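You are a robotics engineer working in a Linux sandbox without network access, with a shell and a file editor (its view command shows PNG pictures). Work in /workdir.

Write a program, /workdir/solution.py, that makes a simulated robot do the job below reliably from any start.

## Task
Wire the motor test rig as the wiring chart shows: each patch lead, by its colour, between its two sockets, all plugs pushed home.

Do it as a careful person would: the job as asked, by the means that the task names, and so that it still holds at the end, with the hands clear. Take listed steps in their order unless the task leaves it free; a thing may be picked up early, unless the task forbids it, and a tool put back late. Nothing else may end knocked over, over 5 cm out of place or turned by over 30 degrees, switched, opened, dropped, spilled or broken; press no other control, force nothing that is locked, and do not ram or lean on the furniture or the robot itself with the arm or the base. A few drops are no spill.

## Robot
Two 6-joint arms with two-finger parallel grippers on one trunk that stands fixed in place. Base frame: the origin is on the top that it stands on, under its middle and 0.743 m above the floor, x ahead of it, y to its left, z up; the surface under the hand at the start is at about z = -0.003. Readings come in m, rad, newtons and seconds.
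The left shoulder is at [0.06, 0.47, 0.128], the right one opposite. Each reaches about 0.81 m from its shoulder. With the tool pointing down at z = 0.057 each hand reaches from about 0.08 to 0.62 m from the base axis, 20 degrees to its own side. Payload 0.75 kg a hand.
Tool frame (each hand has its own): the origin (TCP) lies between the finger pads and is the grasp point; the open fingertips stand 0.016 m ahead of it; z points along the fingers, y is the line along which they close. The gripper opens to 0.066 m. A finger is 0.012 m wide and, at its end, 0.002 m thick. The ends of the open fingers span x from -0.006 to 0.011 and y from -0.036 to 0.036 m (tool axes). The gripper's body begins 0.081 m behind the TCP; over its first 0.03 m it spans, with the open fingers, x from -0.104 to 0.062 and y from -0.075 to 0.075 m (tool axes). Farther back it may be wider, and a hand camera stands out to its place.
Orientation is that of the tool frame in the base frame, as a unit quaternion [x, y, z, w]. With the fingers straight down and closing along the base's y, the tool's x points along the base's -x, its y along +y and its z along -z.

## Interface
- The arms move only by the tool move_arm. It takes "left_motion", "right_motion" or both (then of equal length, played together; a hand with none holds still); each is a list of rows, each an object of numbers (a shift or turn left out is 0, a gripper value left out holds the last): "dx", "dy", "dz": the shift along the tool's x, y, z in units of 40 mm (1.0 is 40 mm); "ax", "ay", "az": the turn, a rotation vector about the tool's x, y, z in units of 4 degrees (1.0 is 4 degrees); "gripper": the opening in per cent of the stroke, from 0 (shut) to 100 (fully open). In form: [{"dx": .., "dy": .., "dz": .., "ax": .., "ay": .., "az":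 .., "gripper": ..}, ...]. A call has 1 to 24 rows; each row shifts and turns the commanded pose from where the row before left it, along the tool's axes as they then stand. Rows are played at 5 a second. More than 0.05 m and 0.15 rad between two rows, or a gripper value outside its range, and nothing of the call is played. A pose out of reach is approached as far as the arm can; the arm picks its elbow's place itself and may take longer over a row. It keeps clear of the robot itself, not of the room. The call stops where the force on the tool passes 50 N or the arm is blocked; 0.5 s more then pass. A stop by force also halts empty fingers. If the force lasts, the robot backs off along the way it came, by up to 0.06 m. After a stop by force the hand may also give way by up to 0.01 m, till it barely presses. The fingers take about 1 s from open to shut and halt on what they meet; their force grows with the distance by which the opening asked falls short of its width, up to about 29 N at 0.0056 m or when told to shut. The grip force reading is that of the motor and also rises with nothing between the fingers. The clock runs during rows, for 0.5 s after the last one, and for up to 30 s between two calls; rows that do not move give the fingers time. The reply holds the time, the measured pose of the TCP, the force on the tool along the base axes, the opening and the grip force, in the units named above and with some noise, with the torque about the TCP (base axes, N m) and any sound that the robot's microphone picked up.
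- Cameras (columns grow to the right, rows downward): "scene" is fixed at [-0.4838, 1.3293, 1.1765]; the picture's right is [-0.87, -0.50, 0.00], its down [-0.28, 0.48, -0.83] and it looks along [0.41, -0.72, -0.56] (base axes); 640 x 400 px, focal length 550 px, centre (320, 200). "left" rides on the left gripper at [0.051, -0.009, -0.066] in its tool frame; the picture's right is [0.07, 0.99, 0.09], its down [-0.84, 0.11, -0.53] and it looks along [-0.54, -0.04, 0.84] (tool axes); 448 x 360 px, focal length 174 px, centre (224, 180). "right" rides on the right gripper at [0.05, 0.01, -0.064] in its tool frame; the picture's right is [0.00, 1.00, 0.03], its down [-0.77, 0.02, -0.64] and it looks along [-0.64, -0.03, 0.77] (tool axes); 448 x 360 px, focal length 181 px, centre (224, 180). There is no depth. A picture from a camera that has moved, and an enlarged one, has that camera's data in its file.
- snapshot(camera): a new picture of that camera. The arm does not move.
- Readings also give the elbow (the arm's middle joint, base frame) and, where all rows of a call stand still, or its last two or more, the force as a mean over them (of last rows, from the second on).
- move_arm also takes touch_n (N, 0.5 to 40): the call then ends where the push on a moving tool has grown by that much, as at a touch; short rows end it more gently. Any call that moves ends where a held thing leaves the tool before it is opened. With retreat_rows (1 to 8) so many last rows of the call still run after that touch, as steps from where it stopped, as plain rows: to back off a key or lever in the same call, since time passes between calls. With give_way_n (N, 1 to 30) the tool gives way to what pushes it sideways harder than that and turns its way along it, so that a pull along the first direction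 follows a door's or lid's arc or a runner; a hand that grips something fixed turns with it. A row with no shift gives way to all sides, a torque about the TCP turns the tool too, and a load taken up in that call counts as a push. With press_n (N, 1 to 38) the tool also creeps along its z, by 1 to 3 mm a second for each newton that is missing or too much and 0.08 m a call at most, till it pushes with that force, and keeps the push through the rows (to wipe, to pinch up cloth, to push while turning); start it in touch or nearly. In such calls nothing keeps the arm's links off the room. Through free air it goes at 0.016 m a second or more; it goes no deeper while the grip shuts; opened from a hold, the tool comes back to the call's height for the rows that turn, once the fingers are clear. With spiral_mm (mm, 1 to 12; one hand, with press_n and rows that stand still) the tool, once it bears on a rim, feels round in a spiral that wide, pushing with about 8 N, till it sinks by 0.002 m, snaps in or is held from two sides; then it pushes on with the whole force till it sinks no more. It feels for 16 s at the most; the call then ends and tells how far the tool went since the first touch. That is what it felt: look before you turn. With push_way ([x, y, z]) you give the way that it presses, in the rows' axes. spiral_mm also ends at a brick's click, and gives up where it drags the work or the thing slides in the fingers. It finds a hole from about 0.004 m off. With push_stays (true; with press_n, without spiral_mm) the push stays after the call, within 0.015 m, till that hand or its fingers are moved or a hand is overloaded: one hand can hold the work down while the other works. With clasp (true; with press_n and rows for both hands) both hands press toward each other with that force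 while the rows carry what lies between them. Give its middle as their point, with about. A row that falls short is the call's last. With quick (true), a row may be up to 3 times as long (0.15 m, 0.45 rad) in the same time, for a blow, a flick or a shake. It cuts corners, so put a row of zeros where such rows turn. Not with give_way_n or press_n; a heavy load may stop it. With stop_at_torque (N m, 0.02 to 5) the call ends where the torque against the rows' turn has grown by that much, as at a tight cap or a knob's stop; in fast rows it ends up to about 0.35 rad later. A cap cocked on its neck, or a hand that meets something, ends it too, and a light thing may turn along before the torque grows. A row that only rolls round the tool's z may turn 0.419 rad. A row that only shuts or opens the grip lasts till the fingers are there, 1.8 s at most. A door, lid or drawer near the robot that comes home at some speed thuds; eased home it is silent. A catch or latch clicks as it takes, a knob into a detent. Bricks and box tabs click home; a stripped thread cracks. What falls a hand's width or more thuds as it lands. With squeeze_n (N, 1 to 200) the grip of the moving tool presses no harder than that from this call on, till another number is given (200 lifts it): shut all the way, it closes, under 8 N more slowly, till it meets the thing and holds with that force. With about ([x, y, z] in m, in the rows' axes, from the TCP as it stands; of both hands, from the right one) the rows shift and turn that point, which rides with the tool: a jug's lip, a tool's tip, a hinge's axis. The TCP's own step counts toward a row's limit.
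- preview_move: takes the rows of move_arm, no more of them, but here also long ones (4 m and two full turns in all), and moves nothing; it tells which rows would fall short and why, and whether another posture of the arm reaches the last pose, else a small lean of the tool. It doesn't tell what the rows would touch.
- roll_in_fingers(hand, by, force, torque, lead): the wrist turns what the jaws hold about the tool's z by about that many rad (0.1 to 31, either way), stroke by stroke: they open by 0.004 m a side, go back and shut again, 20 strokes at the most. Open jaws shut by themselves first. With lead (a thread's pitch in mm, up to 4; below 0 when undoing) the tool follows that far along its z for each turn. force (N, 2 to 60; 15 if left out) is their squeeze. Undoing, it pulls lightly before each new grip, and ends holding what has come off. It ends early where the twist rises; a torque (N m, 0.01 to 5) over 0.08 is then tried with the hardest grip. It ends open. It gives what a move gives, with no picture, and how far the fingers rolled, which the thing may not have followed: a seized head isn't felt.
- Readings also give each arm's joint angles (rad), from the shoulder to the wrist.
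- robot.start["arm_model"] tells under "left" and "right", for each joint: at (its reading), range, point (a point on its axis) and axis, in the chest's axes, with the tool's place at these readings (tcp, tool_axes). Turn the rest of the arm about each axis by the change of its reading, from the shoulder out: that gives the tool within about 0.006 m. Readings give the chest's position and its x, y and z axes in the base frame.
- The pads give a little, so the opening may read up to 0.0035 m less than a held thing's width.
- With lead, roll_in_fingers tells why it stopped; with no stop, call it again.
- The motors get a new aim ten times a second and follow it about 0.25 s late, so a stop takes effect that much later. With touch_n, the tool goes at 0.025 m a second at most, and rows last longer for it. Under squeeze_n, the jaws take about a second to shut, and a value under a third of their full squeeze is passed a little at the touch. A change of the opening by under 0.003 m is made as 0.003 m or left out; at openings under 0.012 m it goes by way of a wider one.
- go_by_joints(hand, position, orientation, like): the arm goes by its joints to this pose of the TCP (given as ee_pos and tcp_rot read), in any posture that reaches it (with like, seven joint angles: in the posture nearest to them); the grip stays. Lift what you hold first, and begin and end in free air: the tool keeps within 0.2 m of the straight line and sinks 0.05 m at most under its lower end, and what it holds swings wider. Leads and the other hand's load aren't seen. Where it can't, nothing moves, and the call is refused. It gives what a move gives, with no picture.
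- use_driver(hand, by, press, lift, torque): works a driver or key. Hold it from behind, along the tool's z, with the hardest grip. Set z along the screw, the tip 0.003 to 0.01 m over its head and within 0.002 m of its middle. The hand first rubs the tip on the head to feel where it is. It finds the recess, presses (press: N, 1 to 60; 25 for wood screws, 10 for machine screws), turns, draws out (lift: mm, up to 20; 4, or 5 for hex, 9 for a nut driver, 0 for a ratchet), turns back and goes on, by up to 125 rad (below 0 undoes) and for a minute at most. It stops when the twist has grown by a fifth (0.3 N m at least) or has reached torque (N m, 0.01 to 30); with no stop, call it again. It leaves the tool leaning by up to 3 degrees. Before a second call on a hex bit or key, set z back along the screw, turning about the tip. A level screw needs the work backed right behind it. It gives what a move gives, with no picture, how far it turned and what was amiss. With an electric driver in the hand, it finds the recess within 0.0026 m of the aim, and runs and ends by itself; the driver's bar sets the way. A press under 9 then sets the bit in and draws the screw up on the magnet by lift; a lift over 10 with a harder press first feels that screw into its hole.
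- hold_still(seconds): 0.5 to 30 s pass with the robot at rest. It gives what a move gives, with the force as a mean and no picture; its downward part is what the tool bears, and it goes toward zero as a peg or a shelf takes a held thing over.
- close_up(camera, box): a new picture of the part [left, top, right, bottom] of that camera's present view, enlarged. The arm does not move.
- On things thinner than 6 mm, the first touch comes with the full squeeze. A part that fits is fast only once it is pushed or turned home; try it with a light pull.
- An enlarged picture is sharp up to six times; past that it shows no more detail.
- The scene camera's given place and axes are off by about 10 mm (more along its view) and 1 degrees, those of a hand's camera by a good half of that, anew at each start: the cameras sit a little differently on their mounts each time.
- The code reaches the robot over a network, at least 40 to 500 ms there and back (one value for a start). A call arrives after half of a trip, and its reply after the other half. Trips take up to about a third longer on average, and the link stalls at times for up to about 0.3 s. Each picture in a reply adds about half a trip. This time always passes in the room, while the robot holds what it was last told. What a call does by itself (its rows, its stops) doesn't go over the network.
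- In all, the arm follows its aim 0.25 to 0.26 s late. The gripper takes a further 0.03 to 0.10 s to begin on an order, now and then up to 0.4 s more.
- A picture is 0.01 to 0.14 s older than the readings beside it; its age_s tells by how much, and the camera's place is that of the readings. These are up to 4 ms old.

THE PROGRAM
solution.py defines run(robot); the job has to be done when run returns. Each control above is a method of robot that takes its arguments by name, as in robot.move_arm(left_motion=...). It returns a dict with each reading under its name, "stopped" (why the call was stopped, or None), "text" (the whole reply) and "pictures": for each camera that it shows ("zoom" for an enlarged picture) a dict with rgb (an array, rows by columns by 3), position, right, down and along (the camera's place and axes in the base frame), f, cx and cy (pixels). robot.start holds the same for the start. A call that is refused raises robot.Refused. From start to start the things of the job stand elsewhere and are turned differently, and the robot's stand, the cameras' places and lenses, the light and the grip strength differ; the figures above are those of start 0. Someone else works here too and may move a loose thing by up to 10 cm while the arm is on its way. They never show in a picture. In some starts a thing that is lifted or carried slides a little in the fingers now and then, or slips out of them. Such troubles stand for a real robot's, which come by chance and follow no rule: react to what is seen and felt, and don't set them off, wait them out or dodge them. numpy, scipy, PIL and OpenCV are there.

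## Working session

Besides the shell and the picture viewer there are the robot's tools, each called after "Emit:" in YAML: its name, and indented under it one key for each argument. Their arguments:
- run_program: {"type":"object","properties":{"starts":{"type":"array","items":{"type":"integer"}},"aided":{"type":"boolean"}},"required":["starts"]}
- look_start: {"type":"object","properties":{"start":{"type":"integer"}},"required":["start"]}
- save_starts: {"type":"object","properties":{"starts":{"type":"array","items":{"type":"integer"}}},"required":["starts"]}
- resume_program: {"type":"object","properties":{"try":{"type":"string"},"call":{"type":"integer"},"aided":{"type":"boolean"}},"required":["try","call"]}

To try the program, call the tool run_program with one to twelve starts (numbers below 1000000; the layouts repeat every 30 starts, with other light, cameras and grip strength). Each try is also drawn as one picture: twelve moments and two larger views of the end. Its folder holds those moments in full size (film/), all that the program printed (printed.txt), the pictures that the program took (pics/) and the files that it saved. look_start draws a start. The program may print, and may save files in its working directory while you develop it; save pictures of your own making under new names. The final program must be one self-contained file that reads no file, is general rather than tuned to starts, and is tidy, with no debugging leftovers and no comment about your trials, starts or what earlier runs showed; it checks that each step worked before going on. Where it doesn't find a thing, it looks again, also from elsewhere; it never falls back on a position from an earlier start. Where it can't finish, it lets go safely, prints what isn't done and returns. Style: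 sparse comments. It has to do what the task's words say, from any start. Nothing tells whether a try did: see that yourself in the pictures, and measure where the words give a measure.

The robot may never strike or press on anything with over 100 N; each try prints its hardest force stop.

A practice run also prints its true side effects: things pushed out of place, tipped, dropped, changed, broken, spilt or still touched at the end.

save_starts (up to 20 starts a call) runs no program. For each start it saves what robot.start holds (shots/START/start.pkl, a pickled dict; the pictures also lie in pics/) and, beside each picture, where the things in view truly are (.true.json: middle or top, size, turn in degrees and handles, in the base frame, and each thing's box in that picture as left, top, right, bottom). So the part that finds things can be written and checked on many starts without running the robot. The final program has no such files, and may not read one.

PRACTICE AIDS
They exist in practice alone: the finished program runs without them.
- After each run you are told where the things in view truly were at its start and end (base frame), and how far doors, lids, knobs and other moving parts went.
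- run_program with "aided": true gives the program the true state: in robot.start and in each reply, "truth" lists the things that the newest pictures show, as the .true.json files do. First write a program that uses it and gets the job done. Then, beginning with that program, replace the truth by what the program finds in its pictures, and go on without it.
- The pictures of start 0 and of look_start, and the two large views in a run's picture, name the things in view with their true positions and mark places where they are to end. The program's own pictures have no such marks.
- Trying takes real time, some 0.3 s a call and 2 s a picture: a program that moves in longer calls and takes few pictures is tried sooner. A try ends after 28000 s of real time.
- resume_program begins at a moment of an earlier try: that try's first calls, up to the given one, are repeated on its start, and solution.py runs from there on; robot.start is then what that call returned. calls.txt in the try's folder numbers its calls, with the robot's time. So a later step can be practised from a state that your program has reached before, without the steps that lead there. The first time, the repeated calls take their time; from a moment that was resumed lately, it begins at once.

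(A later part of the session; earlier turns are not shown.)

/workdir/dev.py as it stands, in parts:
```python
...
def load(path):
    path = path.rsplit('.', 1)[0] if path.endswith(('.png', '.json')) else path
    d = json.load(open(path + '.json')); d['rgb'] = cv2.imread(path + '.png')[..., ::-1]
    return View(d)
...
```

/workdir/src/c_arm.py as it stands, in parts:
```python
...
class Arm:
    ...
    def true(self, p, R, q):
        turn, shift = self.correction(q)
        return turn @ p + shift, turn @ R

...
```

```bash
cd /workdir && cat src/c_arm.py src/d_plug.py
```

```text
STROKE = 0.066
# Joint friction: how far a joint's aim leads it while it moves up, and down.
LEAD_UP = np.array([4, 4, 7, 3, 2, 1]) * 1e-3
LEAD_DOWN = np.array([-3, -15, -5, -3, -2, -1]) * 1e-3
# Spread of what is calibrated: joint zeros, sag, the camera's turn and place, the base's turn and place.
SPREAD = np.r_[[0.04] * 6, [0.008] * 4, [0.01] * 3, [0.006] * 3, [0.008] * 3, [0.002] * 3]


class Trouble(Exception):
    pass


class Arm:
    """One arm, with poses corrected by its calibration."""

    def __init__(self, robot, side):
        self.robot, self.side = robot, side
        model = robot.start["arm_model"][side]
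        self.shoulder = np.array(model["point"][1]) + robot.start["chest position"]
        self.out = np.sign(self.shoulder[1])
        flip = np.sign(model["axis"][0][2])
        self.signs = np.array([flip, 1, 1, flip, 1, flip])
        self.errors = np.zeros(len(SPREAD))
        self.lens = View(robot.start["pictures"][side])
        axes = np.array(model["tool_axes"])
        self.mount = axes @ (self.lens.p - robot.start[side + "_ee_pos"]), axes @ self.lens.R
        self.read(robot.start)
        self.aim = self.raw

    def read(self, reply):
        self.reply = reply
        self.q = np.delete(reply[self.side + "_joint angles"], 2) * self.signs
        self.raw = np.array(reply[self.side + "_ee_pos"]), forward(self.shoulder, self.q)[1]
        self.width = reply[self.side + "_width"]
        self.squeeze = reply[self.side + "_grip_force"]
        self.force = np.array(reply[self.side + "_contact_force"])
        self.p, self.R = self.true(*self.raw, self.q)

    def correction(self, q, errors=None):
        e = self.errors if errors is None else errors
        p, R = forward(self.shoulder, q)
        fore = rot_z(q[0]) @ rot_y(q[1] + q[2])
        twist = np.array([-R[1, 2], R[0, 2], 0])
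        elbow = 4 * np.sin(q[1] + q[2]) + 0.7 * R[:, 2] @ level(q[0])
        load = [(elbow + 7 * np.sin(q[1] + KINK)) / 10, elbow / 5, twist @ fore[:, 2], twist @ fore @ rot_z(q[3])[:, 1]]
        p1, R1 = forward(self.shoulder, q + e[:6] + np.r_[0, e[6:10] * load, 0])
        base = rot(e[16:19])
        turn = base @ R1 @ R.T
        return turn, self.shoulder + base @ (p1 - self.shoulder) + e[19:22] - turn @ p

    def true(self, p, R, q):
        turn, shift = self.correction(q)
        return turn @ p + shift, turn @ R

    def joints(self, p, R):
        """Joint readings at which the tool truly has this pose, or None."""
        q = inverse(self.shoulder, p - 0.02 * unit(p - self.shoulder), R)
        for _ in range(3):
            if q is None:
                break
            turn, shift = self.correction(q)
            q = inverse(self.shoulder, turn.T @ (p - shift), turn.T @ R)
        return q

    def camera(self, q, p, R, errors=None):
        e = self.errors if errors is None else errors
        turn, shift = self.correction(q, e)
        return turn @ (p + R @ e[13:16]) + shift, turn @ R @ rot(e[10:13])

    def look(self, at=None, zoom=1.0):
        if at is None:
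            view = View(self.robot.snapshot(camera=self.side)["pictures"][self.side])
        else:
            self.lens.p, self.lens.R = self.camera(self.q, self.raw[0] + self.raw[1] @ self.mount[0], self.raw[1] @ self.mount[1])
            half = self.lens.size / zoom / 2
            mid = np.clip(self.lens.project(at), half, self.lens.size - half)
            box = [int(round(k)) for k in np.r_[mid - half, mid + half]]
            view = View(self.robot.close_up(camera=self.side, box=box)["pictures"]["zoom"])
        view.arm, view.raw = self, (self.q, view.p, view.R)
        view.hand = self.p, self.R, self.width
        view.p, view.R = self.camera(*view.raw)
        return view

    def play(self, path, opening=None, **options):
        """Runs through joint vectors, one a row; None holds still. Returns why it stopped, or None."""
        for first in range(0, len(path), 24):
            rows, start = [], self.aim
            for q in path[first:first + 24]:
                p0, R0 = self.aim
                p, R = self.aim = self.aim if q is None else forward(self.shoulder, q)
                step = np.r_[R0.T @ (p - p0) / 0.04, np.degrees(rotvec(R0.T @ R)) / 4]
                rows.append(dict(zip(("dx", "dy", "dz", "ax", "ay", "az"), np.round(step, 5).tolist())))
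                if opening is not None:
                    rows[-1]["gripper"] = float(np.clip(100 * opening / STROKE, 0, 100))
            try:
                self.read(self.robot.move_arm(**{self.side + "_motion": rows}, **options))
            except self.robot.Refused as refusal:
                self.aim = start
                raise Trouble(f"a move was refused: {refusal}")
            if self.reply["stopped"] or "press_n" in options:
                way = unit(self.aim[0] - start[0])
                if "row's line" in (self.reply["stopped"] or ""):
                    self.aim = start[0] + way * ((self.raw[0] - start[0]) @ way), self.raw[1]
                else:
                    self.aim = self.raw
                return self.reply["stopped"]
        return None

    def lead(self):
        aim, now = inverse(self.shoulder, *self.aim), inverse(self.shoulder, *self.raw)
        return np.zeros(6) if aim is None or now is None else wrap(aim - now)

    def follow(self, path, **options):
        """Plays a path with each joint's aim ahead by its friction."""
        lead, last, rows = np.clip(self.lead(), LEAD_DOWN, LEAD_UP), self.q, []
        for q in path:
            lead = np.clip(lead + 4 * (q - last), LEAD_DOWN, LEAD_UP)
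            rows.append(q + lead)
            last = q
        return self.play(rows, **options)

    def straight(self, p, R, step=0.03, start=None):
        """Joint path on which the tool moves in a line while the wrist turns the way that it can."""
        p0, q0 = (self.p, self.q) if start is None else start
        q1 = self.joints(p, R)
        if q1 is None:
            return None
        n = int(max(norm(p - p0) / step, norm(q1 - q0) / 0.16)) + 1
        while True:
            path = [q0]
            for t in np.arange(1, n + 1) / n:
                q = q0 + t * (q1 - q0)
                path.append(self.joints(p0 + t * (p - p0), self.true(*forward(self.shoulder, q), q)[1]))
                if path[-1] is None:
                    return None
            turns = [forward(self.shoulder, q)[1] for q in path]
            most = max(norm(rotvec(a.T @ b)) for a, b in zip(turns, turns[1:]))
            if most < 0.115:
                return path[1:]
            n = int(n * most / 0.112) + 1

    def line(self, p, R=None, step=0.03, **options):
        path = self.straight(p, self.R if R is None else R, step)
        if path is None:
            raise Trouble(f"the {self.side} arm doesn't reach there")
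        return self.follow(path, **options)

    def settle(self, p, R, point=(0, 0, 0.012), within=0.001, height=None, tries=8):
        """Works the friction out of the joints till `point` of the tool is where the pose puts it."""
        goal = self.joints(p, R)
        if goal is None:
            raise Trouble(f"the {self.side} arm doesn't reach there")
        for attempt in range(tries + 1):
            miss = p + R @ point - self.p - self.R @ point
            if norm(miss[:2]) < within and abs(miss[2]) < (height or within) and norm(rotvec(R.T @ self.R)) < 0.02:
                return True
            if attempt == tries:
                return False
            now = inverse(self.shoulder, *self.raw)
            need, lead = wrap(goal - (self.q if now is None else now)), self.lead()
            if attempt == 0:
                lead = np.clip(lead, LEAD_DOWN - 0.006, LEAD_UP + 0.006)
                self.aim = forward(self.shoulder, goal - need + lead)
            pushing = np.where(need > 0, np.maximum(lead, LEAD_UP - 0.001), np.minimum(lead, LEAD_DOWN + 0.001))
            self.play([goal + lead + (pushing - lead) * np.clip(np.abs(need) / 0.002, 0, 1)])

    def grip(self, opening, **options):
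        self.play([None], opening=opening, **options)

    def facing(self, eye, target, roll=0.0, off=rad(14)):
        """Tool pose with the camera at `eye` and `target` just clear of the fingertips in its picture."""
        R = tool_axes(heading(eye - self.shoulder) + roll)
        way = unit(target - eye)
        swing = np.cross(R[:, 2], way)
        R = rot(unit(swing) * np.arctan2(norm(swing), R[:, 2] @ way)) @ R @ rot_y(off)
        return eye - R @ self.mount[0], R


def calibrate(arms, sightings, rig):
    """Fits both arms' errors and the rig's place, turn and size to sightings of the panel."""
    n = len(SPREAD)

    def miss(x, sighting):
        view, mid, seen, axes, weight = sighting
        k = 5 + n * arms.index(view.arm)
        p, R = view.arm.camera(*view.raw, x[k:k + n] * SPREAD)
        turn = rot_z(x[3])
        return np.r_[(p + x[4] * (R @ seen - turn @ mid) - x[:3]) / 0.0003, rotvec(R @ axes @ turn.T) * weight]

    def all_misses(x):
        return np.concatenate([miss(x, s) for s in sightings] + [x[5:], [(x[4] - 1) / 0.08]])

    x = np.r_[rig.p, rig.yaw, rig.scale, np.concatenate([arm.errors / SPREAD for arm in arms])]
    fit = least_squares(all_misses, x, x_scale="jac", max_nfev=6)
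    fit = least_squares(all_misses, fit.x, x_scale="jac", loss="soft_l1", f_scale=2.0, max_nfev=4)
    rig.p, rig.yaw, rig.scale = fit.x[:3], fit.x[3], fit.x[4]
    for arm, errors in zip(arms, fit.x[5:].reshape(2, n)):
        arm.errors = errors * SPREAD
        arm.read(arm.reply)
    return 0.0003 * np.median(np.linalg.norm(fit.fun[:6 * len(sightings)].reshape(-1, 6)[:, :3], axis=1))


class Rig:
    def __init__(self):
        self.p, self.yaw, self.scale, self.panel = None, 0.0, 1.0, None

    @property
    def R(self):
        return rot_z(self.yaw)

    @property
    def table(self):
        return self.p[2] - 0.045 * self.scale

    def world(self, X):
        return self.p + self.scale * np.asarray(X) @ self.R.T

    def local(self, X):
        return (np.asarray(X) - self.p) @ self.R / self.scale

    def sight(self, view, reach=0.02):
        """The panel in a picture: a point of it, and that point and the panel's axes in the camera's frame."""
        found = self.panel.locate(view, self.R, view.p + (self.p - view.p) / self.scale, reach)
        if found is None:
            return None
        model, _, R, p = found
        mid = model.mean(0)
        extent = np.linalg.svd(model - mid)[1][1]
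        return view, mid, view.R.T @ (p + R @ mid - view.p), view.R.T @ R, 1 / np.hypot(0.001, 0.0003 / (extent + 1e-6))


COLOURS = ("red", "yellow", "green", "white", "blue", "black")
# A plug at scale 1, measured along its axis from the barrel's face.
PIN, PIN_R, BARREL, BARREL_R, TAIL = 0.017, 0.002, 0.028, 0.0065, 0.040


def ramp(x, low, high):
    return np.clip((x - low) / (high - low), 0, 1)


def likeness(rgb, colour):
    """How much each pixel looks like the plastic of that colour, 0 to 1."""
    r, g, b = np.moveaxis(rgb.astype(np.float32), -1, 0)
    top, low = np.maximum(np.maximum(r, g), b) + 8, np.minimum(np.minimum(r, g), b) + 8
    if colour == "red":
        return ramp((r - np.maximum(g, b)) / top, 0.33, 0.55)
    if colour == "yellow":
        return ramp((r - b) / top, 0.5, 0.8) * ramp(g / top, 0.42, 0.55)
    if colour == "green":
        return ramp((g - r) / top, 0.15, 0.4) * ramp((g - b) / top, 0.03, 0.2)
    if colour == "blue":
        return ramp((b - np.maximum(r, g)) / top, 0.15, 0.33)
    if colour == "white":
        return ramp(low / top, 0.55, 0.9) * ramp(low, 60, 220)
    return ramp(top, 120, 55) * ramp(top - low, 40, 20)


class Plug:
    def __init__(self, face, way, scale, score=0.0):
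        self.face, self.way, self.scale, self.score = np.asarray(face, float), unit(way), scale, score

    def at(self, t):
        return self.face + t * self.scale * self.way

    def moved(self, p, R):
        return Plug(p + R @ self.face, R @ self.way, self.scale, self.score)

    def seen_from(self, p, R):
        return self.moved(-R.T @ p, R.T)


def outline():
    """Points on a plug's outline: place and outward step (along, sideways, round the rim), and part."""
    rows = []
    for side in (-1, 1):
        rows += [(t, side * BARREL_R, 0, 0, side, 0) for t in np.linspace(-0.027, -0.002, 12)]
        rows += [(t, side * r, 0, 0, side, 1) for t, r in ((-0.0295, 0.0056), (-0.0315, 0.0045), (-0.0345, 0.0034), (-0.038, 0.0028))]
        rows += [(-0.0002, side * y, np.sqrt(0.006 ** 2 - y * y), 1, 0, 2) for y in (0.0028, 0.0034, 0.004, 0.0046, 0.0052)]
        rows += [(t, side * PIN_R, 0, 0, side, 3) for t in np.linspace(0.005, 0.0145, 7)]
        rows += [(0.016, side * 0.0015, 0, 0.5, side * 0.85, 4), (PIN, side * 0.0004, 0.0008, 1, 0, 4)]
    return np.array(rows)


OUTLINE = outline()


def sample(image, px):
    flat = px.reshape(len(px), -1, 2).astype(np.float32)
    return cv2.remap(image, flat, None, cv2.INTER_LINEAR, borderMode=cv2.BORDER_REPLICATE).reshape(px.shape[:-1] + image.shape[2:])


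class Evidence:
    """One picture, prepared for judging where a plug of one colour is."""

    def __init__(self, view, colour, scale):
        self.view, self.scale = view, scale
        self.layers = np.dstack([np.sqrt(view.rgb.astype(np.float32) + 6), likeness(view.rgb, colour)]).astype(np.float32)
        self.blurred = {}

    def marks(self, faces, ways, gap):
        view = self.view
        sight = unit(faces - view.p)
        side = unit(np.cross(ways, sight))
        ahead, rim = np.cross(sight, side), np.cross(ways, side)
        rim *= np.sign(np.sum(rim * ahead, 1, keepdims=True))
        points = faces[:, None] + self.scale * OUTLINE[:, :3] @ np.stack([ways, side, rim], 1)
        metal = OUTLINE[:, 5] >= 3
        step = np.where(metal, min(gap, 0.0012), gap)[:, None] * OUTLINE[:, 3:5] @ np.stack([ahead, side], 1)
        if gap not in self.blurred:
            blur = 0.55 * gap * view.f / norm(faces[0] - view.p)
            self.blurred[gap] = cv2.GaussianBlur(self.layers, (0, 0), max(blur, 0.5))
        px = view.project(points - step)
        inner, outer = sample(self.blurred[gap], px), sample(self.blurred[gap], view.project(points + step))
        jump = np.linalg.norm(inner[..., :3] - outer[..., :3], axis=-1)
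        edge = jump / (jump + 2.0)
        plastic = 0.7 * edge * (0.3 + 0.7 * inner[..., 3]) + 0.5 * (inner[..., 3] - outer[..., 3])
        return np.where(metal, edge, plastic) * ((px > 0) & (px < view.size - 1)).all(-1)


def fit_plug(views, colour, guess, shifts, turns, rounds=(0.002, 0.002, 0.001, 0.001, 0.001, 0.0005, 0.0005, 0.0005, 0.0005)):
    """Searches the plug's pose round a guess; `shifts` and `turns` are the vectors by which it may be off."""
    evidence = [Evidence(view, colour, guess.scale) for view in views]
    shifts, swings = np.array(shifts), np.cross(turns, guess.way)
    n, arm = len(shifts), 0.008 * guess.scale
    mean, cov = np.zeros(n + len(swings)), np.eye(n + len(swings))
    rng = np.random.default_rng(0)
    best = mean
    for k, gap in enumerate(rounds):
        x = np.vstack([mean, best, rng.multivariate_normal(mean, cov, 1500 if k == 0 else 400)])
        ways = unit(guess.way + x[:, n:] @ swings)
        faces = guess.at(-0.008) + x[:, :n] @ shifts + arm * ways
        scores = np.mean([e.marks(faces, ways, gap).mean(1) for e in evidence], 0)
        order = np.argsort(0.002 * np.sum(x * x, 1) - scores)[:25]
        best, mean, cov = x[order[0]], x[order[:12]].mean(0), 1.2 * np.cov(x[order].T) + 0.05 * cov
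    plug = Plug(faces[order[:6]].mean(0), ways[order[:6]].mean(0), guess.scale, scores[order[0]])
    plug.marks = np.array([e.marks(plug.face[None], plug.way[None], 0.001)[0] for e in evidence])
    return plug
```

```bash
cd /workdir && cat exp/common.py exp/e8.py dev.py mkres.py last.sh mont.py py; ls runs
```

```text
import pickle, time, traceback
np.set_printoptions(precision=4, suppress=True, linewidth=160)
def state(a, tag=''):
    print(tag, a.side, 't', a.reply['time_s'], 'p', a.p, 'F', a.force, 'w', a.width, 'g', a.squeeze, [l for l in a.reply['text'].split('\n') if not l.startswith(('left', 'right', 'chest', 'time'))])
def park(a):
    a.line(np.array([0.3, 0.27 * a.out, 0.25]), tool_axes(-a.out * rad(40), rad(0)))
def setup(robot):
    arms = [Arm(robot, 'left'), Arm(robot, 'right')]
    for a in arms: park(a)
    rig = Rig(); a = arms[1]
    for x in (0.41, 0.35, 0.47, 0.29):
        X = np.array([x, -0.06, 0.04])
        a.line(*a.facing(np.array([0.28, -0.12, 0.33]), X, -0.9)); a.play([None])
        v = a.look(); px = find_sockets(v, X)
        if px is not None: break
    R, p, e = solve_pose(v, SOCKETS, px, np.eye(3), X)
    v = a.look(p, 1.8); px = find_sockets(v, p)
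    R, p, e = solve_pose(v, SOCKETS, px, np.eye(3), p)
    vs = [v] + [a.look(p + R @ [x, y, 0], 3.5) for x in (-0.045, 0.045) for y in (-0.068, 0.068)]
    rig.panel = Panel(vs, R, p); rig.p, rig.yaw = p, heading(R[:, 0])
    cv2.imwrite('panel.png', rig.panel.rgb[..., ::-1])
    S = []
    for a in arms[::-1]:
        for dx, dy, dz, roll in ((-0.02, 0.06, 0.24, 0.8), (-0.14, 0.05, 0.19, 2.0), (-0.15, 0.16, 0.2, 0.9), (-0.07, 0.2, 0.15, 0.0), (0.02, 0.17, 0.22, -0.7), (-0.03, 0.14, 0.24, -2.0), (-0.12, 0.08, 0.17, -1.0), (-0.06, 0.09, 0.14, 0.2)):
            eye = np.r_[rig.p[:2], 0.04] + [dx, dy * a.out, dz]
            for k in range(20):
                pose = a.facing(eye, np.r_[rig.p[:2], 0.04], roll * a.out); q = a.joints(*pose)
                if q is None or q[2] < 0.55: eye = eye + 0.015 * level(heading(a.shoulder - eye))
                elif q[1] < -0.15: eye = eye - 0.015 * level(heading(a.shoulder - eye))
                else: break
            a.line(*pose); a.play([None])
            s = rig.sight(a.look(), 0.06)
            if s: S.append(s)
        park(a)
    print(len(S), calibrate(arms, S, rig), rig.p, rig.yaw, rig.scale, rig.table)
    print('CAL=', repr(dict(e=[a.errors.round(5).tolist() for a in arms], p=rig.p.round(5).tolist(), yaw=float(rig.yaw), s=float(rig.scale))))
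    return arms, rig
def plugs(robot, cam, colour):
    return [(t['centre'], t['yaw'], t['tilt']) for t in robot.last['truth'] if t['name'] == colour + ' banana plug']
class Spy:
    def __init__(self, robot): self.r = robot; self.start = robot.start; self.Refused = robot.Refused; self.n = 0
    def __getattr__(self, name):
        def f(**kw):
            self.n += 1; self.last = getattr(self.r, name)(**kw); return self.last
        return f
def run(robot):
    try: main(Spy(robot))
    except Exception: print(traceback.format_exc())
    finally: print('\n'*2500)
NPIC=[0]
def draw(view, plugs, name=None):
    im = view.rgb[..., ::-1].copy()
    for plug in plugs:
        sight = unit(plug.face - view.p); side = unit(np.cross(plug.way, sight)); rim = np.cross(plug.way, side); rim *= np.sign(rim @ np.cross(sight, side))
        for x in view.project(plug.face + plug.scale * OUTLINE[:, :3] @ np.stack([plug.way, side, rim])):
            if np.abs(x).max() < 5000: cv2.circle(im, tuple(int(k) for k in np.round(x * 4)), 4, (255, 0, 255), -1, shift=2)
    if name: NPIC[0] += 1; cv2.imwrite('d%03d_%s.png' % (NPIC[0], name), im)
    return im
def frame(z, x):
    z = unit(z); x = unit(x - z * (x @ z)); return np.c_[x, np.cross(z, x), z]
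def main(robot):
    (A, B), rig = restore(robot); s = rig.scale
    pl = Plug([0.173, 0.047, rig.table + BARREL_R * s], level(rad(-110)), s); pl.face = pl.at(0.0115)
    A.line(A.p + UP * 0.025); v = A.look(pl.face, 2)
    t = time.time(); pl = fit_plug([v], 'yellow', pl, np.diag([.003, .003, .001]), [UP * .1, np.cross(UP, pl.way) * .02]); draw(v, [pl], 'table'); print(pl.at(-.0115), pl.way, pl.score, time.time() - t)
    R = frame(-UP, pl.way); pad = np.array([0.003, 0, 0.0105])
    p = pl.at(0.009) - R @ pad
    A.line(p + UP * 0.015, R, opening=0.024); A.settle(p + UP * 0.015, R, height=0.003); A.line(p + UP * 0.001, R, step=0.004); print(A.settle(p, R)); state(A, 'down')
    A.grip(0, squeeze_n=200); state(A, 'shut')
    A.line(A.p + UP * 0.1, step=0.01); state(A, 'lift')
    held = pl.seen_from(p, R)
    G = np.array([0.25, 0.0, 0.15])
    zA = tool_axes(heading(G - A.shoulder), rad(48))[:, 2]; zB = tool_axes(heading(G - B.shoulder), rad(85))[:, 2]
    n = unit(np.cross(zA, zB)); d = rot(n * rad(90)) @ zA
    RA = frame(zA, d); pA = G - RA @ held.face
    print(np.degrees(A.joints(pA, RA)))
    A.line(pA, RA); A.play([None])
    v1 = A.look(G, 2); pl = fit_plug([v1], 'yellow', held.moved(A.p, A.R), A.R.T * [[.002], [.0005], [.002]], [A.R[:, 1] * .15, A.R[:, 2] * .02]); draw(v1, [pl], 'held')
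    print(pl.at(-.0115), pl.way, pl.score, plugs(robot, '', 'yellow'))
    def take(pl):
        up = unit(A.R[:, 2] - pl.way * (pl.way @ A.R[:, 2])); b = rad(25)
        RB = frame(pl.way * np.cos(b) - up * np.sin(b), up)
        return pl.at(-0.013) - RB @ [0.004, 0, 0.016], RB
    pB, RB = take(pl); print(np.degrees(B.joints(pB, RB)))
    B.line(pB - RB[:, 2] * 0.04, RB, opening=0.03); state(B); print(np.degrees(B.q)); B.play([None])
    v2 = B.look(pl.face, 2.5); v1 = A.look(G, 2)
    pl = fit_plug([v1, v2], 'yellow', pl, np.eye(3) * .002, [A.R[:, 1] * .1, A.R[:, 2] * .05]); draw(v1, [pl], 'A'); draw(v2, [pl], 'B'); print(pl.at(-.0115), pl.way, pl.score, plugs(robot, '', 'yellow'))
    pB, RB = take(pl)
    B.line(pB, RB, step=0.008); state(B); print(pB, B.settle(pB, RB)); state(B); draw(A.look(G, 2), [pl], 'A'); draw(B.look(G, 2.5), [pl], 'B'); print('call', robot.n)
    B.grip(0); state(B); A.grip(0.03); A.line(A.p - A.R[:, 2] * 0.04)
    v2 = B.look(pl.face, 2.5); v1 = A.look(G, 2)
    pl = fit_plug([v1, v2], 'yellow', pl, np.eye(3) * .002, [A.R[:, 1] * .1, A.R[:, 2] * .05]); draw(v1, [pl], 'A'); draw(v2, [pl], 'B'); print(pl.at(-.0115), pl.way, pl.score, plugs(robot, '', 'yellow'))
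    h = pl.seen_from(B.p, B.R); print(repr(h.face), repr(h.way))
import json, glob, pickle, sys, os, time
for _f in sorted(glob.glob('/workdir/src/*.py')): exec(open(_f).read())
from mont import mont
np.set_printoptions(precision=4, suppress=True, linewidth=180)
def load(path):
    path = path.rsplit('.', 1)[0] if path.endswith(('.png', '.json')) else path
    d = json.load(open(path + '.json')); d['rgb'] = cv2.imread(path + '.png')[..., ::-1]
    return View(d)
class FakeRobot:
    Refused = RuntimeError
    def __init__(self, s): self.start = pickle.load(open(f'/workdir/shots/{s}/start.pkl', 'rb'))
def cal_arms(run):
    import re
    rb = FakeRobot(int(re.search(r'start(\d+)', run).group(1))); arms = [Arm(rb, 'left'), Arm(rb, 'right')]
    C = eval([l for l in open(run + '/printed.txt') if l.startswith('CAL=')][0][4:])
    for a, e in zip(arms, C['e']): a.errors = np.array(e)
    rig = Rig(); rig.p = np.array(C['p']); rig.yaw = C['yaw']; rig.scale = C['s']
    return arms, rig
def cal_load(path, a):
    v = load(path); R = v.R @ a.mount[1].T; p = v.p - R @ a.mount[0]; q = inverse(a.shoulder, p, R)
    v.arm, v.raw = a, (q, v.p, v.R); v.hand = (*a.true(p, R, q), 0.012); v.p, v.R = a.camera(*v.raw)
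    return v
import sys,pickle,base64,zlib,numpy as np,re
run=sys.argv[1]; s=int(re.search(r'start(\d+)',run).group(1))
d=pickle.load(open(f'shots/{s}/start.pkl','rb'))
for p in d['pictures'].values(): p['rgb']=np.zeros_like(p['rgb'])
cal=[l for l in open(run+'/printed.txt') if l.startswith('CAL=')][0]
print(cal)
print('import base64,zlib\nSTART=pickle.loads(zlib.decompress(base64.b64decode(%r)))'%base64.b64encode(zlib.compress(pickle.dumps(d))))
import cv2
print('PANEL=cv2.imdecode(np.frombuffer(base64.b64decode(%r),np.uint8),1)[...,::-1].copy()'%base64.b64encode(cv2.imencode('.jpg',cv2.imread(run+'/panel.png'),[1,80])[1].tobytes()))
print('''
def restore(robot):
    robot.start=START; arms=[Arm(robot,'left'),Arm(robot,'right')]; r=robot.hold_still(seconds=0.5)
    for a,e in zip(arms,CAL['e']): a.errors=np.array(e); a.read(r); a.aim=a.raw
    rig=Rig(); rig.p=np.array(CAL['p']); rig.yaw=CAL['yaw']; rig.scale=CAL['s']
    rig.panel=Panel.__new__(Panel); rig.panel.sheet=Sheet(np.zeros(3), np.eye(3), (0.115, 0.155), 0.0005); rig.panel.rgb=PANEL; rig.panel.spots=print_spots()
    return arms,rig
''')
D=$(ls -d /workdir/runs/* | tail -1); echo $D; grep . $D/printed.txt | cut -c1-${W:-220}; tail -1 $D/calls.txt; [ -n "$1" ] && python3 /workdir/mont.py $1 $D/pics/*zoom.png
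import sys,cv2,numpy as np
def mont(files,cols,out='tmp/a.png',h=None):
    import os
    if os.path.exists(out): os.remove(out)
    ims=[cv2.imread(f) if isinstance(f,str) else f for f in files]
    if h: ims=[cv2.resize(i,(int(i.shape[1]*h/i.shape[0]),h),interpolation=cv2.INTER_AREA) for i in ims]
    H=max(i.shape[0] for i in ims);W=max(i.shape[1] for i in ims)
    rows=(len(ims)+cols-1)//cols
    o=np.zeros((rows*H,cols*W,3),np.uint8)
    for k,i in enumerate(ims):
        i=i.copy()
        if isinstance(files[k],str): cv2.putText(i,files[k].split('/')[-1][:-4],(3,12),0,0.45,(255,0,255),1)
        o[k//cols*H:k//cols*H+i.shape[0],k%cols*W:k%cols*W+i.shape[1]]=i
    cv2.imwrite(out,o)
if __name__=='__main__':
    c=sys.argv[1].split(',')
    mont(sys.argv[2:],int(c[0]),h=int(c[1]) if len(c)>1 else None)
#!/bin/sh
PYTHONPATH=/workdir:$PYTHONPATH exec python3 "$@"
002_start1
004_start7
005_start11
006_start11
007_start11
008_start1
008_start11
008_start14
009_start1
009_start11
010_start11
011_start11
012_start11
013_start11
```

View /workdir/start0/pics/000_scene.png

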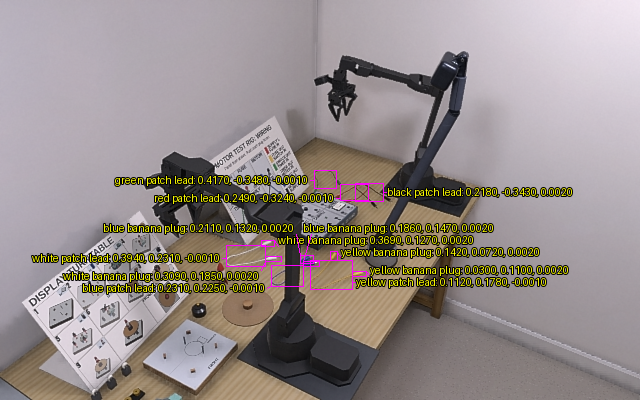

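```bash
cd /workdir && ls runs/013_start11 runs/013_start11/pics runs/011_start11 | head -80; ls shots/0 shots/0/pics; cat shots/0/pics/*scene*.true.json | head -c 3500
```

```text
runs/011_start11:
calls.txt
film
film.png
panel.png
pics
printed.txt
solution.py

runs/013_start11:
calls.txt
d001_table.png
d002_held.png
d003_A.png
d004_B.png
film
film.png
pics
printed.txt
solution.py

runs/013_start11/pics:
100_zoom.json
100_zoom.png
118_zoom.json
118_zoom.png
122_zoom.json
122_zoom.png
123_zoom.json
123_zoom.png
shots/0:
pics
start.pkl

shots/0/pics:
000_left.json
000_left.png
000_left.true.json
000_right.json
000_right.png
000_right.true.json
000_scene.json
000_scene.png
000_scene.true.json
{"time_s": 0.0, "things": [{"name": "red patch lead", "centre": [0.249, -0.324, -0.001], "corners": [[0.224, -0.372, -0.002], [0.256, -0.378, -0.002], [0.291, -0.26, 0.002], [0.234, -0.254, 0.002]], "top_z": 0.003, "box": [340, 184, 368, 200]}, {"name": "red banana plug", "centre": [0.25, -0.235, 0.002], "size": [0.012, 0.012, 0.053], "yaw": -40.0, "tilt": 90, "foot_top_z": [-0.006, 0.01]}, {"name": "red banana plug", "centre": [0.296, -0.235, 0.002], "size": [0.012, 0.012, 0.053], "yaw": -11.0, "tilt": 90, "foot_top_z": [-0.006, 0.01]}, {"name": "yellow patch lead", "centre": [0.112, 0.178, -0.001], "corners": [[0.045, 0.13, 0.002], [0.14, 0.098, 0.002], [0.145, 0.223, -0.002], [0.111, 0.233, -0.002]], "top_z": 0.003, "box": [310, 260, 352, 289]}, {"name": "yellow banana plug", "centre": [0.03, 0.11, 0.002], "size": [0.012, 0.012, 0.053], "yaw": -37.0, "tilt": 90, "foot_top_z": [-0.006, 0.01], "box": [352, 271, 366, 276]}, {"name": "yellow banana plug", "centre": [0.142, 0.072, 0.002], "size": [0.012, 0.012, 0.053], "yaw": 4.0, "tilt": 90, "foot_top_z": [-0.006, 0.01], "box": [330,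 251, 337, 260]}, {"name": "green patch lead", "centre": [0.417, -0.348, -0.001], "corners": [[0.356, -0.354, 0.002], [0.413, -0.404, -0.002], [0.461, -0.371, -0.002], [0.392, -0.251, 0.002]], "top_z": 0.003, "box": [314, 170, 336, 188]}, {"name": "green banana plug", "centre": [0.337, -0.337, 0.002], "size": [0.012, 0.012, 0.053], "yaw": 51.0, "tilt": 90, "foot_top_z": [-0.006, 0.01]}, {"name": "green banana plug", "centre": [0.385, -0.227, 0.002], "size": [0.012, 0.012, 0.053], "yaw": 16.0, "tilt": 90, "foot_top_z": [-0.006, 0.01]}, {"name": "white patch lead", "centre": [0.394, 0.231, -0.001], "corners": [[0.326, 0.204, 0.002], [0.379, 0.15, 0.002], [0.441, 0.259, -0.002], [0.417, 0.284, -0.002]], "top_z": 0.003, "box": [226, 245, 265, 266]}, {"name": "white banana plug", "centre": [0.309, 0.185, 0.002], "size": [0.012, 0.012, 0.053], "yaw": -43.0, "tilt": 90, "foot_top_z": [-0.006, 0.01], "box": [265, 256, 281, 261]}, {"name": "white banana plug", "centre": [0.369, 0.127, 0.002], "size": [0.012, 0.012, 0.053], "yaw": -23.0, "tilt": 90, "foot_top_z": [-0.006, 0.01], "box": [261, 240, 274, 246]}, {"name": "blue patch lead", "centre": [0.231, 0.225, -0.001], "corners": [[0.204, 0.165, 0.002], [0.22, 0.156, 0.002], [0.255, 0.277, -0.002], [0.228, 0.283, -0.002]], "top_z": 0.003, "box": [271, 265, 303, 286]}, {"name": "blue banana plug", "centre": [0.186, 0.147, 0.002], "size": [0.012, 0.012, 0.053], "yaw": -45.0, "tilt": 90, "foot_top_z": [-0.006, 0.01], "box": [303, 261, 319, 266]}, {"name": "blue banana plug", "centre": [0.211, 0.132, 0.002], "size": [0.012, 0.012, 0.053], "yaw": -21.0, "tilt": 90, "foot_top_z": [-0.006, 0.01], "box": [300, 255, 313, 263]}, {"name": "black patch lead", "centre": [0.218, -0.343, 0.002], "corners": [[0.143, -0.34, 0.002], [0.262, -0.378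, 0.002], [0.273, -0.355, 0.002], [0.171, -0.284, 0.002]], "top_z": 0.003, "box": [355, 183, 383, 201]}]}
```

```bash
cd /workdir && python3 mont.py 3,360 runs/011_start11/panel.png runs/013_start11/d00*.png runs/011_start11/pics/$(ls runs/011_start11/pics | grep png | head -1); ls runs/011_start11/pics | grep png | tr '\n' ' '; sh last.sh
```

```text
000_left.png 000_right.png 000_scene.png 006_right.png 009_right.png 010_zoom.png 011_zoom.png 012_zoom.png 013_zoom.png 014_zoom.png 018_right.png 022_right.png 025_right.png 029_right.png 032_right.png 036_right.png 040_right.png 043_right.png 049_left.png 053_left.png 056_left.png 060_left.png 064_left.png 068_left.png 071_left.png 075_left.png 084_zoom.png 098_zoom.png 100_zoom.png 114_zoom.png 126_zoom.png 128_zoom.png 130_zoom.png 132_zoom.png 134_zoom.png 135_zoom.png 137_zoom.png 140_zoom.png /workdir/runs/013_start11
[0.1726 0.0444 0.0014] [-0.3364 -0.9417 -0.0052] 0.6430572 0.06894373893737793
True
down left t 116.6 p [0.1667 0.028  0.0116] F [  3.2 -12.2  -2.6] w 0.0239 g 0.1 []
shut left t 118.0 p [0.1667 0.0291 0.0116] F [ 1.6 -5.9 -0.5] w 0.0023 g 32.7 []
lift left t 120.9 p [0.1686 0.032  0.108 ] F [-0.2 -0.2 -4.9] w 0.0023 g 33.3 []
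[-67.4061   3.9865 112.2337  -1.7458  16.3056  56.6106]
[ 0.2393 -0.0074  0.16  ] [ 0.4123  0.896  -0.1647] 0.393167 [([0.205, 0.031, 0.004], 33.0, 73), ([0.247, -0.003, 0.154], 125.0, 63)]
[ 61.3256  19.1198 134.193  -18.8894 -76.3969 -30.1543]
 right t 134.4 p [ 0.2531 -0.1229  0.1892] F [-0.7  0.3  5. ] w 0.0301 g 0.0 []
[  61.994   -16.3866  145.4167 -175.497    22.5745  142.38  ]
[ 0.2438 -0.0064  0.1569] [0.2844 0.9584 0.0233] 0.36053228 [([0.205, 0.031, 0.004], 33.0, 73), ([0.246, -0.003, 0.154], 125.0, 63)]
Traceback (most recent call last):
  File "solution.py", line 351, in play
    self.read(self.robot.move_arm(**{self.side + "_motion": rows}, **options))
              ~~~~~~~~~~~~~~~~~~~^^^^^^^^^^^^^^^^^^^^^^^^^^^^^^^^^^^^^^^^^^^^
  File "solution.py", line 636, in f
    self.n += 1; self.last = getattr(self.r, name)(**kw); return self.last
                             ~~~~~~~~~~~~~~~~~~~~~^^^^^^
Refused: row 1 steps farther than a row can; nothing moved
During handling of the above exception, another exception occurred:
Traceback (most recent call last):
  File "solution.py", line 639, in run
    try: main(Spy(robot))
         ~~~~^^^^^^^^^^^^
  File "solution.py", line 681, in main
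    B.line(pB, RB, step=0.008); state(B); print(pB, B.settle(pB, RB)); state(B); draw(A.look(G, 2), [pl], 'A'); draw(B.look(G, 2.5), [pl], 'B'); print('call', robot.n)
    ~~~~~~^^^^^^^^^^^^^^^^^^^^
  File "solution.py", line 401, in line
    return self.follow(path, **options)
           ~~~~~~~~~~~^^^^^^^^^^^^^^^^^
  File "solution.py", line 375, in follow
    return self.play(rows, **options)
           ~~~~~~~~~^^^^^^^^^^^^^^^^^
  File "solution.py", line 354, in play
    raise Trouble(f"a move was refused: {refusal}")
<run_path>.Trouble: a move was refused: row 1 steps farther than a row can; nothing moved
101 135.9 s close_up
```

View /workdir/tmp/a.png

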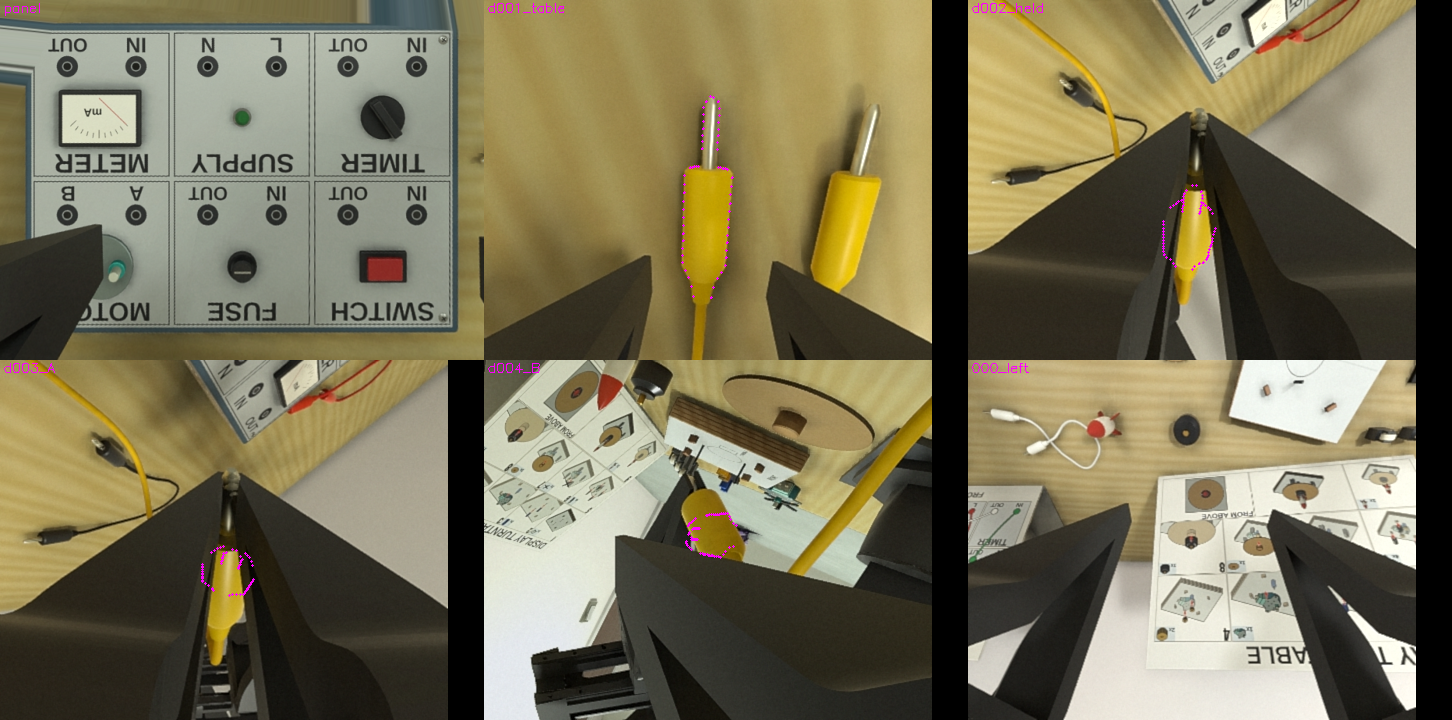

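```bash
cd /workdir && cat > tmp/t1.py <<'E'
import json,glob,numpy as np,collections
np.set_printoptions(precision=3,suppress=True,linewidth=200)
names=collections.defaultdict(list)
for s in range(20):
    T={}
    for f in glob.glob(f'shots/{s}/pics/*.true.json'):
        for t in json.load(open(f))['things']: T[(t['name'],tuple(t.get('centre',t.get('top',[0]))))]=t
    for (n,c),t in T.items(): names[n].append((s,t))
for n,l in names.items():
    c=np.array([t.get('centre',t.get('top')) for s,t in l]); print(n,len(l),c.min(0),c.max(0),l[0][1].get('size'))
for n in names:
    if 'rig' in n or 'chart' in n or 'stand' in n: print(names[n][0])
E
python3 tmp/t1.py | cut -c1-700
```

```text
red patch lead 20 [ 0.249 -0.487 -0.007] [ 0.469 -0.302  0.002] None
red banana plug 40 [ 0.238 -0.404 -0.003] [ 0.459 -0.209  0.005] [0.012, 0.012, 0.053]
yellow patch lead 20 [ 0.112  0.058 -0.007] [0.344 0.286 0.002] None
yellow banana plug 38 [ 0.03  -0.036 -0.003] [0.321 0.236 0.005] [0.012, 0.012, 0.053]
green patch lead 20 [ 0.328 -0.454 -0.006] [ 0.542 -0.259  0.005] None
green banana plug 40 [ 0.337 -0.378 -0.003] [ 0.536 -0.192  0.005] [0.012, 0.012, 0.053]
white patch lead 20 [ 0.356  0.152 -0.007] [0.533 0.298 0.002] None
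white banana plug 40 [ 0.309  0.061 -0.003] [0.514 0.242 0.005] [0.012, 0.012, 0.053]
blue patch lead 20 [ 0.231  0.162 -0.006] [0.412 0.312 0.003] None
blue banana plug 40 [ 0.186  0.067 -0.003] [0.415 0.259 0.006] [0.012, 0.012, 0.053]
black patch lead 20 [ 0.051 -0.436 -0.007] [ 0.299 -0.196  0.002] None
black banana plug 1 [ 0.216 -0.271  0.005] [ 0.216 -0.271  0.005] [0.014, 0.014, 0.061]
motor test rig 1 [ 0.258 -0.034  0.029] [ 0.258 -0.034  0.029] [0.275, 0.197, 0.059]
(9, {'name': 'motor test rig', 'centre': [0.258, -0.034, 0.029], 'size': [0.275, 0.197, 0.059], 'yaw': -93.0, 'tilt': 0, 'foot_top_z': [-0.001, 0.058], 'box': [28, 0, 317, 139]})
```

```bash
cd /workdir && python3 mont.py 3,360 runs/011_start11/pics/006_right.png runs/011_start11/pics/009_right.png runs/008_start1/pics/006_right.png runs/008_start14/pics/006_right.png runs/011_start11/pics/060_left.png runs/011_start11/pics/064_left.png || ls runs/008_start1/pics runs/008_start14/pics | grep png | head -20
```

```text
000_left.png
000_right.png
000_scene.png
005_left.png
007_left.png
010_left.png
012_left.png
016_left.png
020_left.png
024_left.png
028_left.png
031_left.png
033_left.png
036_left.png
038_left.png
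042_left.png
046_left.png
050_left.png
052_left.png
056_right.png[ WARN:0@0.044] global loadsave.cpp:275 findDecoder imread_('runs/008_start1/pics/006_right.png'): can't open/read file: check file path/integrity
[ WARN:0@0.045] global loadsave.cpp:275 findDecoder imread_('runs/008_start14/pics/006_right.png'): can't open/read file: check file path/integrity
Traceback (most recent call last):
  File "/workdir/mont.py", line 17, in <module>
    mont(sys.argv[2:],int(c[0]),h=int(c[1]) if len(c)>1 else None)
    ~~~~^^^^^^^^^^^^^^^^^^^^^^^^^^^^^^^^^^^^^^^^^^^^^^^^^^^^^^^^^^
  File "/workdir/mont.py", line 6, in mont
    if h: ims=[cv2.resize(i,(int(i.shape[1]*h/i.shape[0]),h),interpolation=cv2.INTER_AREA) for i in ims]
                                 ^^^^^^^
AttributeError: 'NoneType' object has no attribute 'shape'
```

View /workdir/tmp/a.png

```text
The path /workdir/tmp/a.png does not exist. Please provide a valid path.
```

```bash
cd /workdir && python3 mont.py 3,360 runs/011_start11/pics/{006_right,009_right,010_zoom,060_left,064_left,022_right}.png; cat runs/011_start11/printed.txt | grep . | head -5 | cut -c1-600
```

```text
16 0.00011139195150476477 [ 0.3817 -0.1009  0.0385] 0.05559335560028552 0.9854173807034722 -0.005876414819282798
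CAL= {'e': [[0.00598, 0.00636, 0.00715, -0.03654, -0.01723, -0.01381, -0.00042, 0.00048, -0.00241, -0.00202, -0.00639, -0.0042, -0.00437, -0.0015, -0.00047, -0.00666, -0.0001, -0.00892, 0.00024, 1e-05, 0.00058, 0.00042], [-0.00348, -7e-05, 0.00054, -0.00512, 0.01418, 0.04196, 0.00045, 0.00102, -0.00025, -0.00032, 0.00039, 0.0013, 0.00344, 0.00434, 0.00772, 0.00862, -0.00092, -0.00089, -0.00014, -1e-05, -0.00058, -0.00042]], 'p': [0.38169, -0.10092, 0.03847], 'yaw': 0.05559335560028552, 's': 0.9854173807034722}
call 63
True 4
down left t 97.4 p [0.1766 0.0601 0.0099] F [ 0.1  0.1 10.8] w 0.0281 g 0.0 []
```

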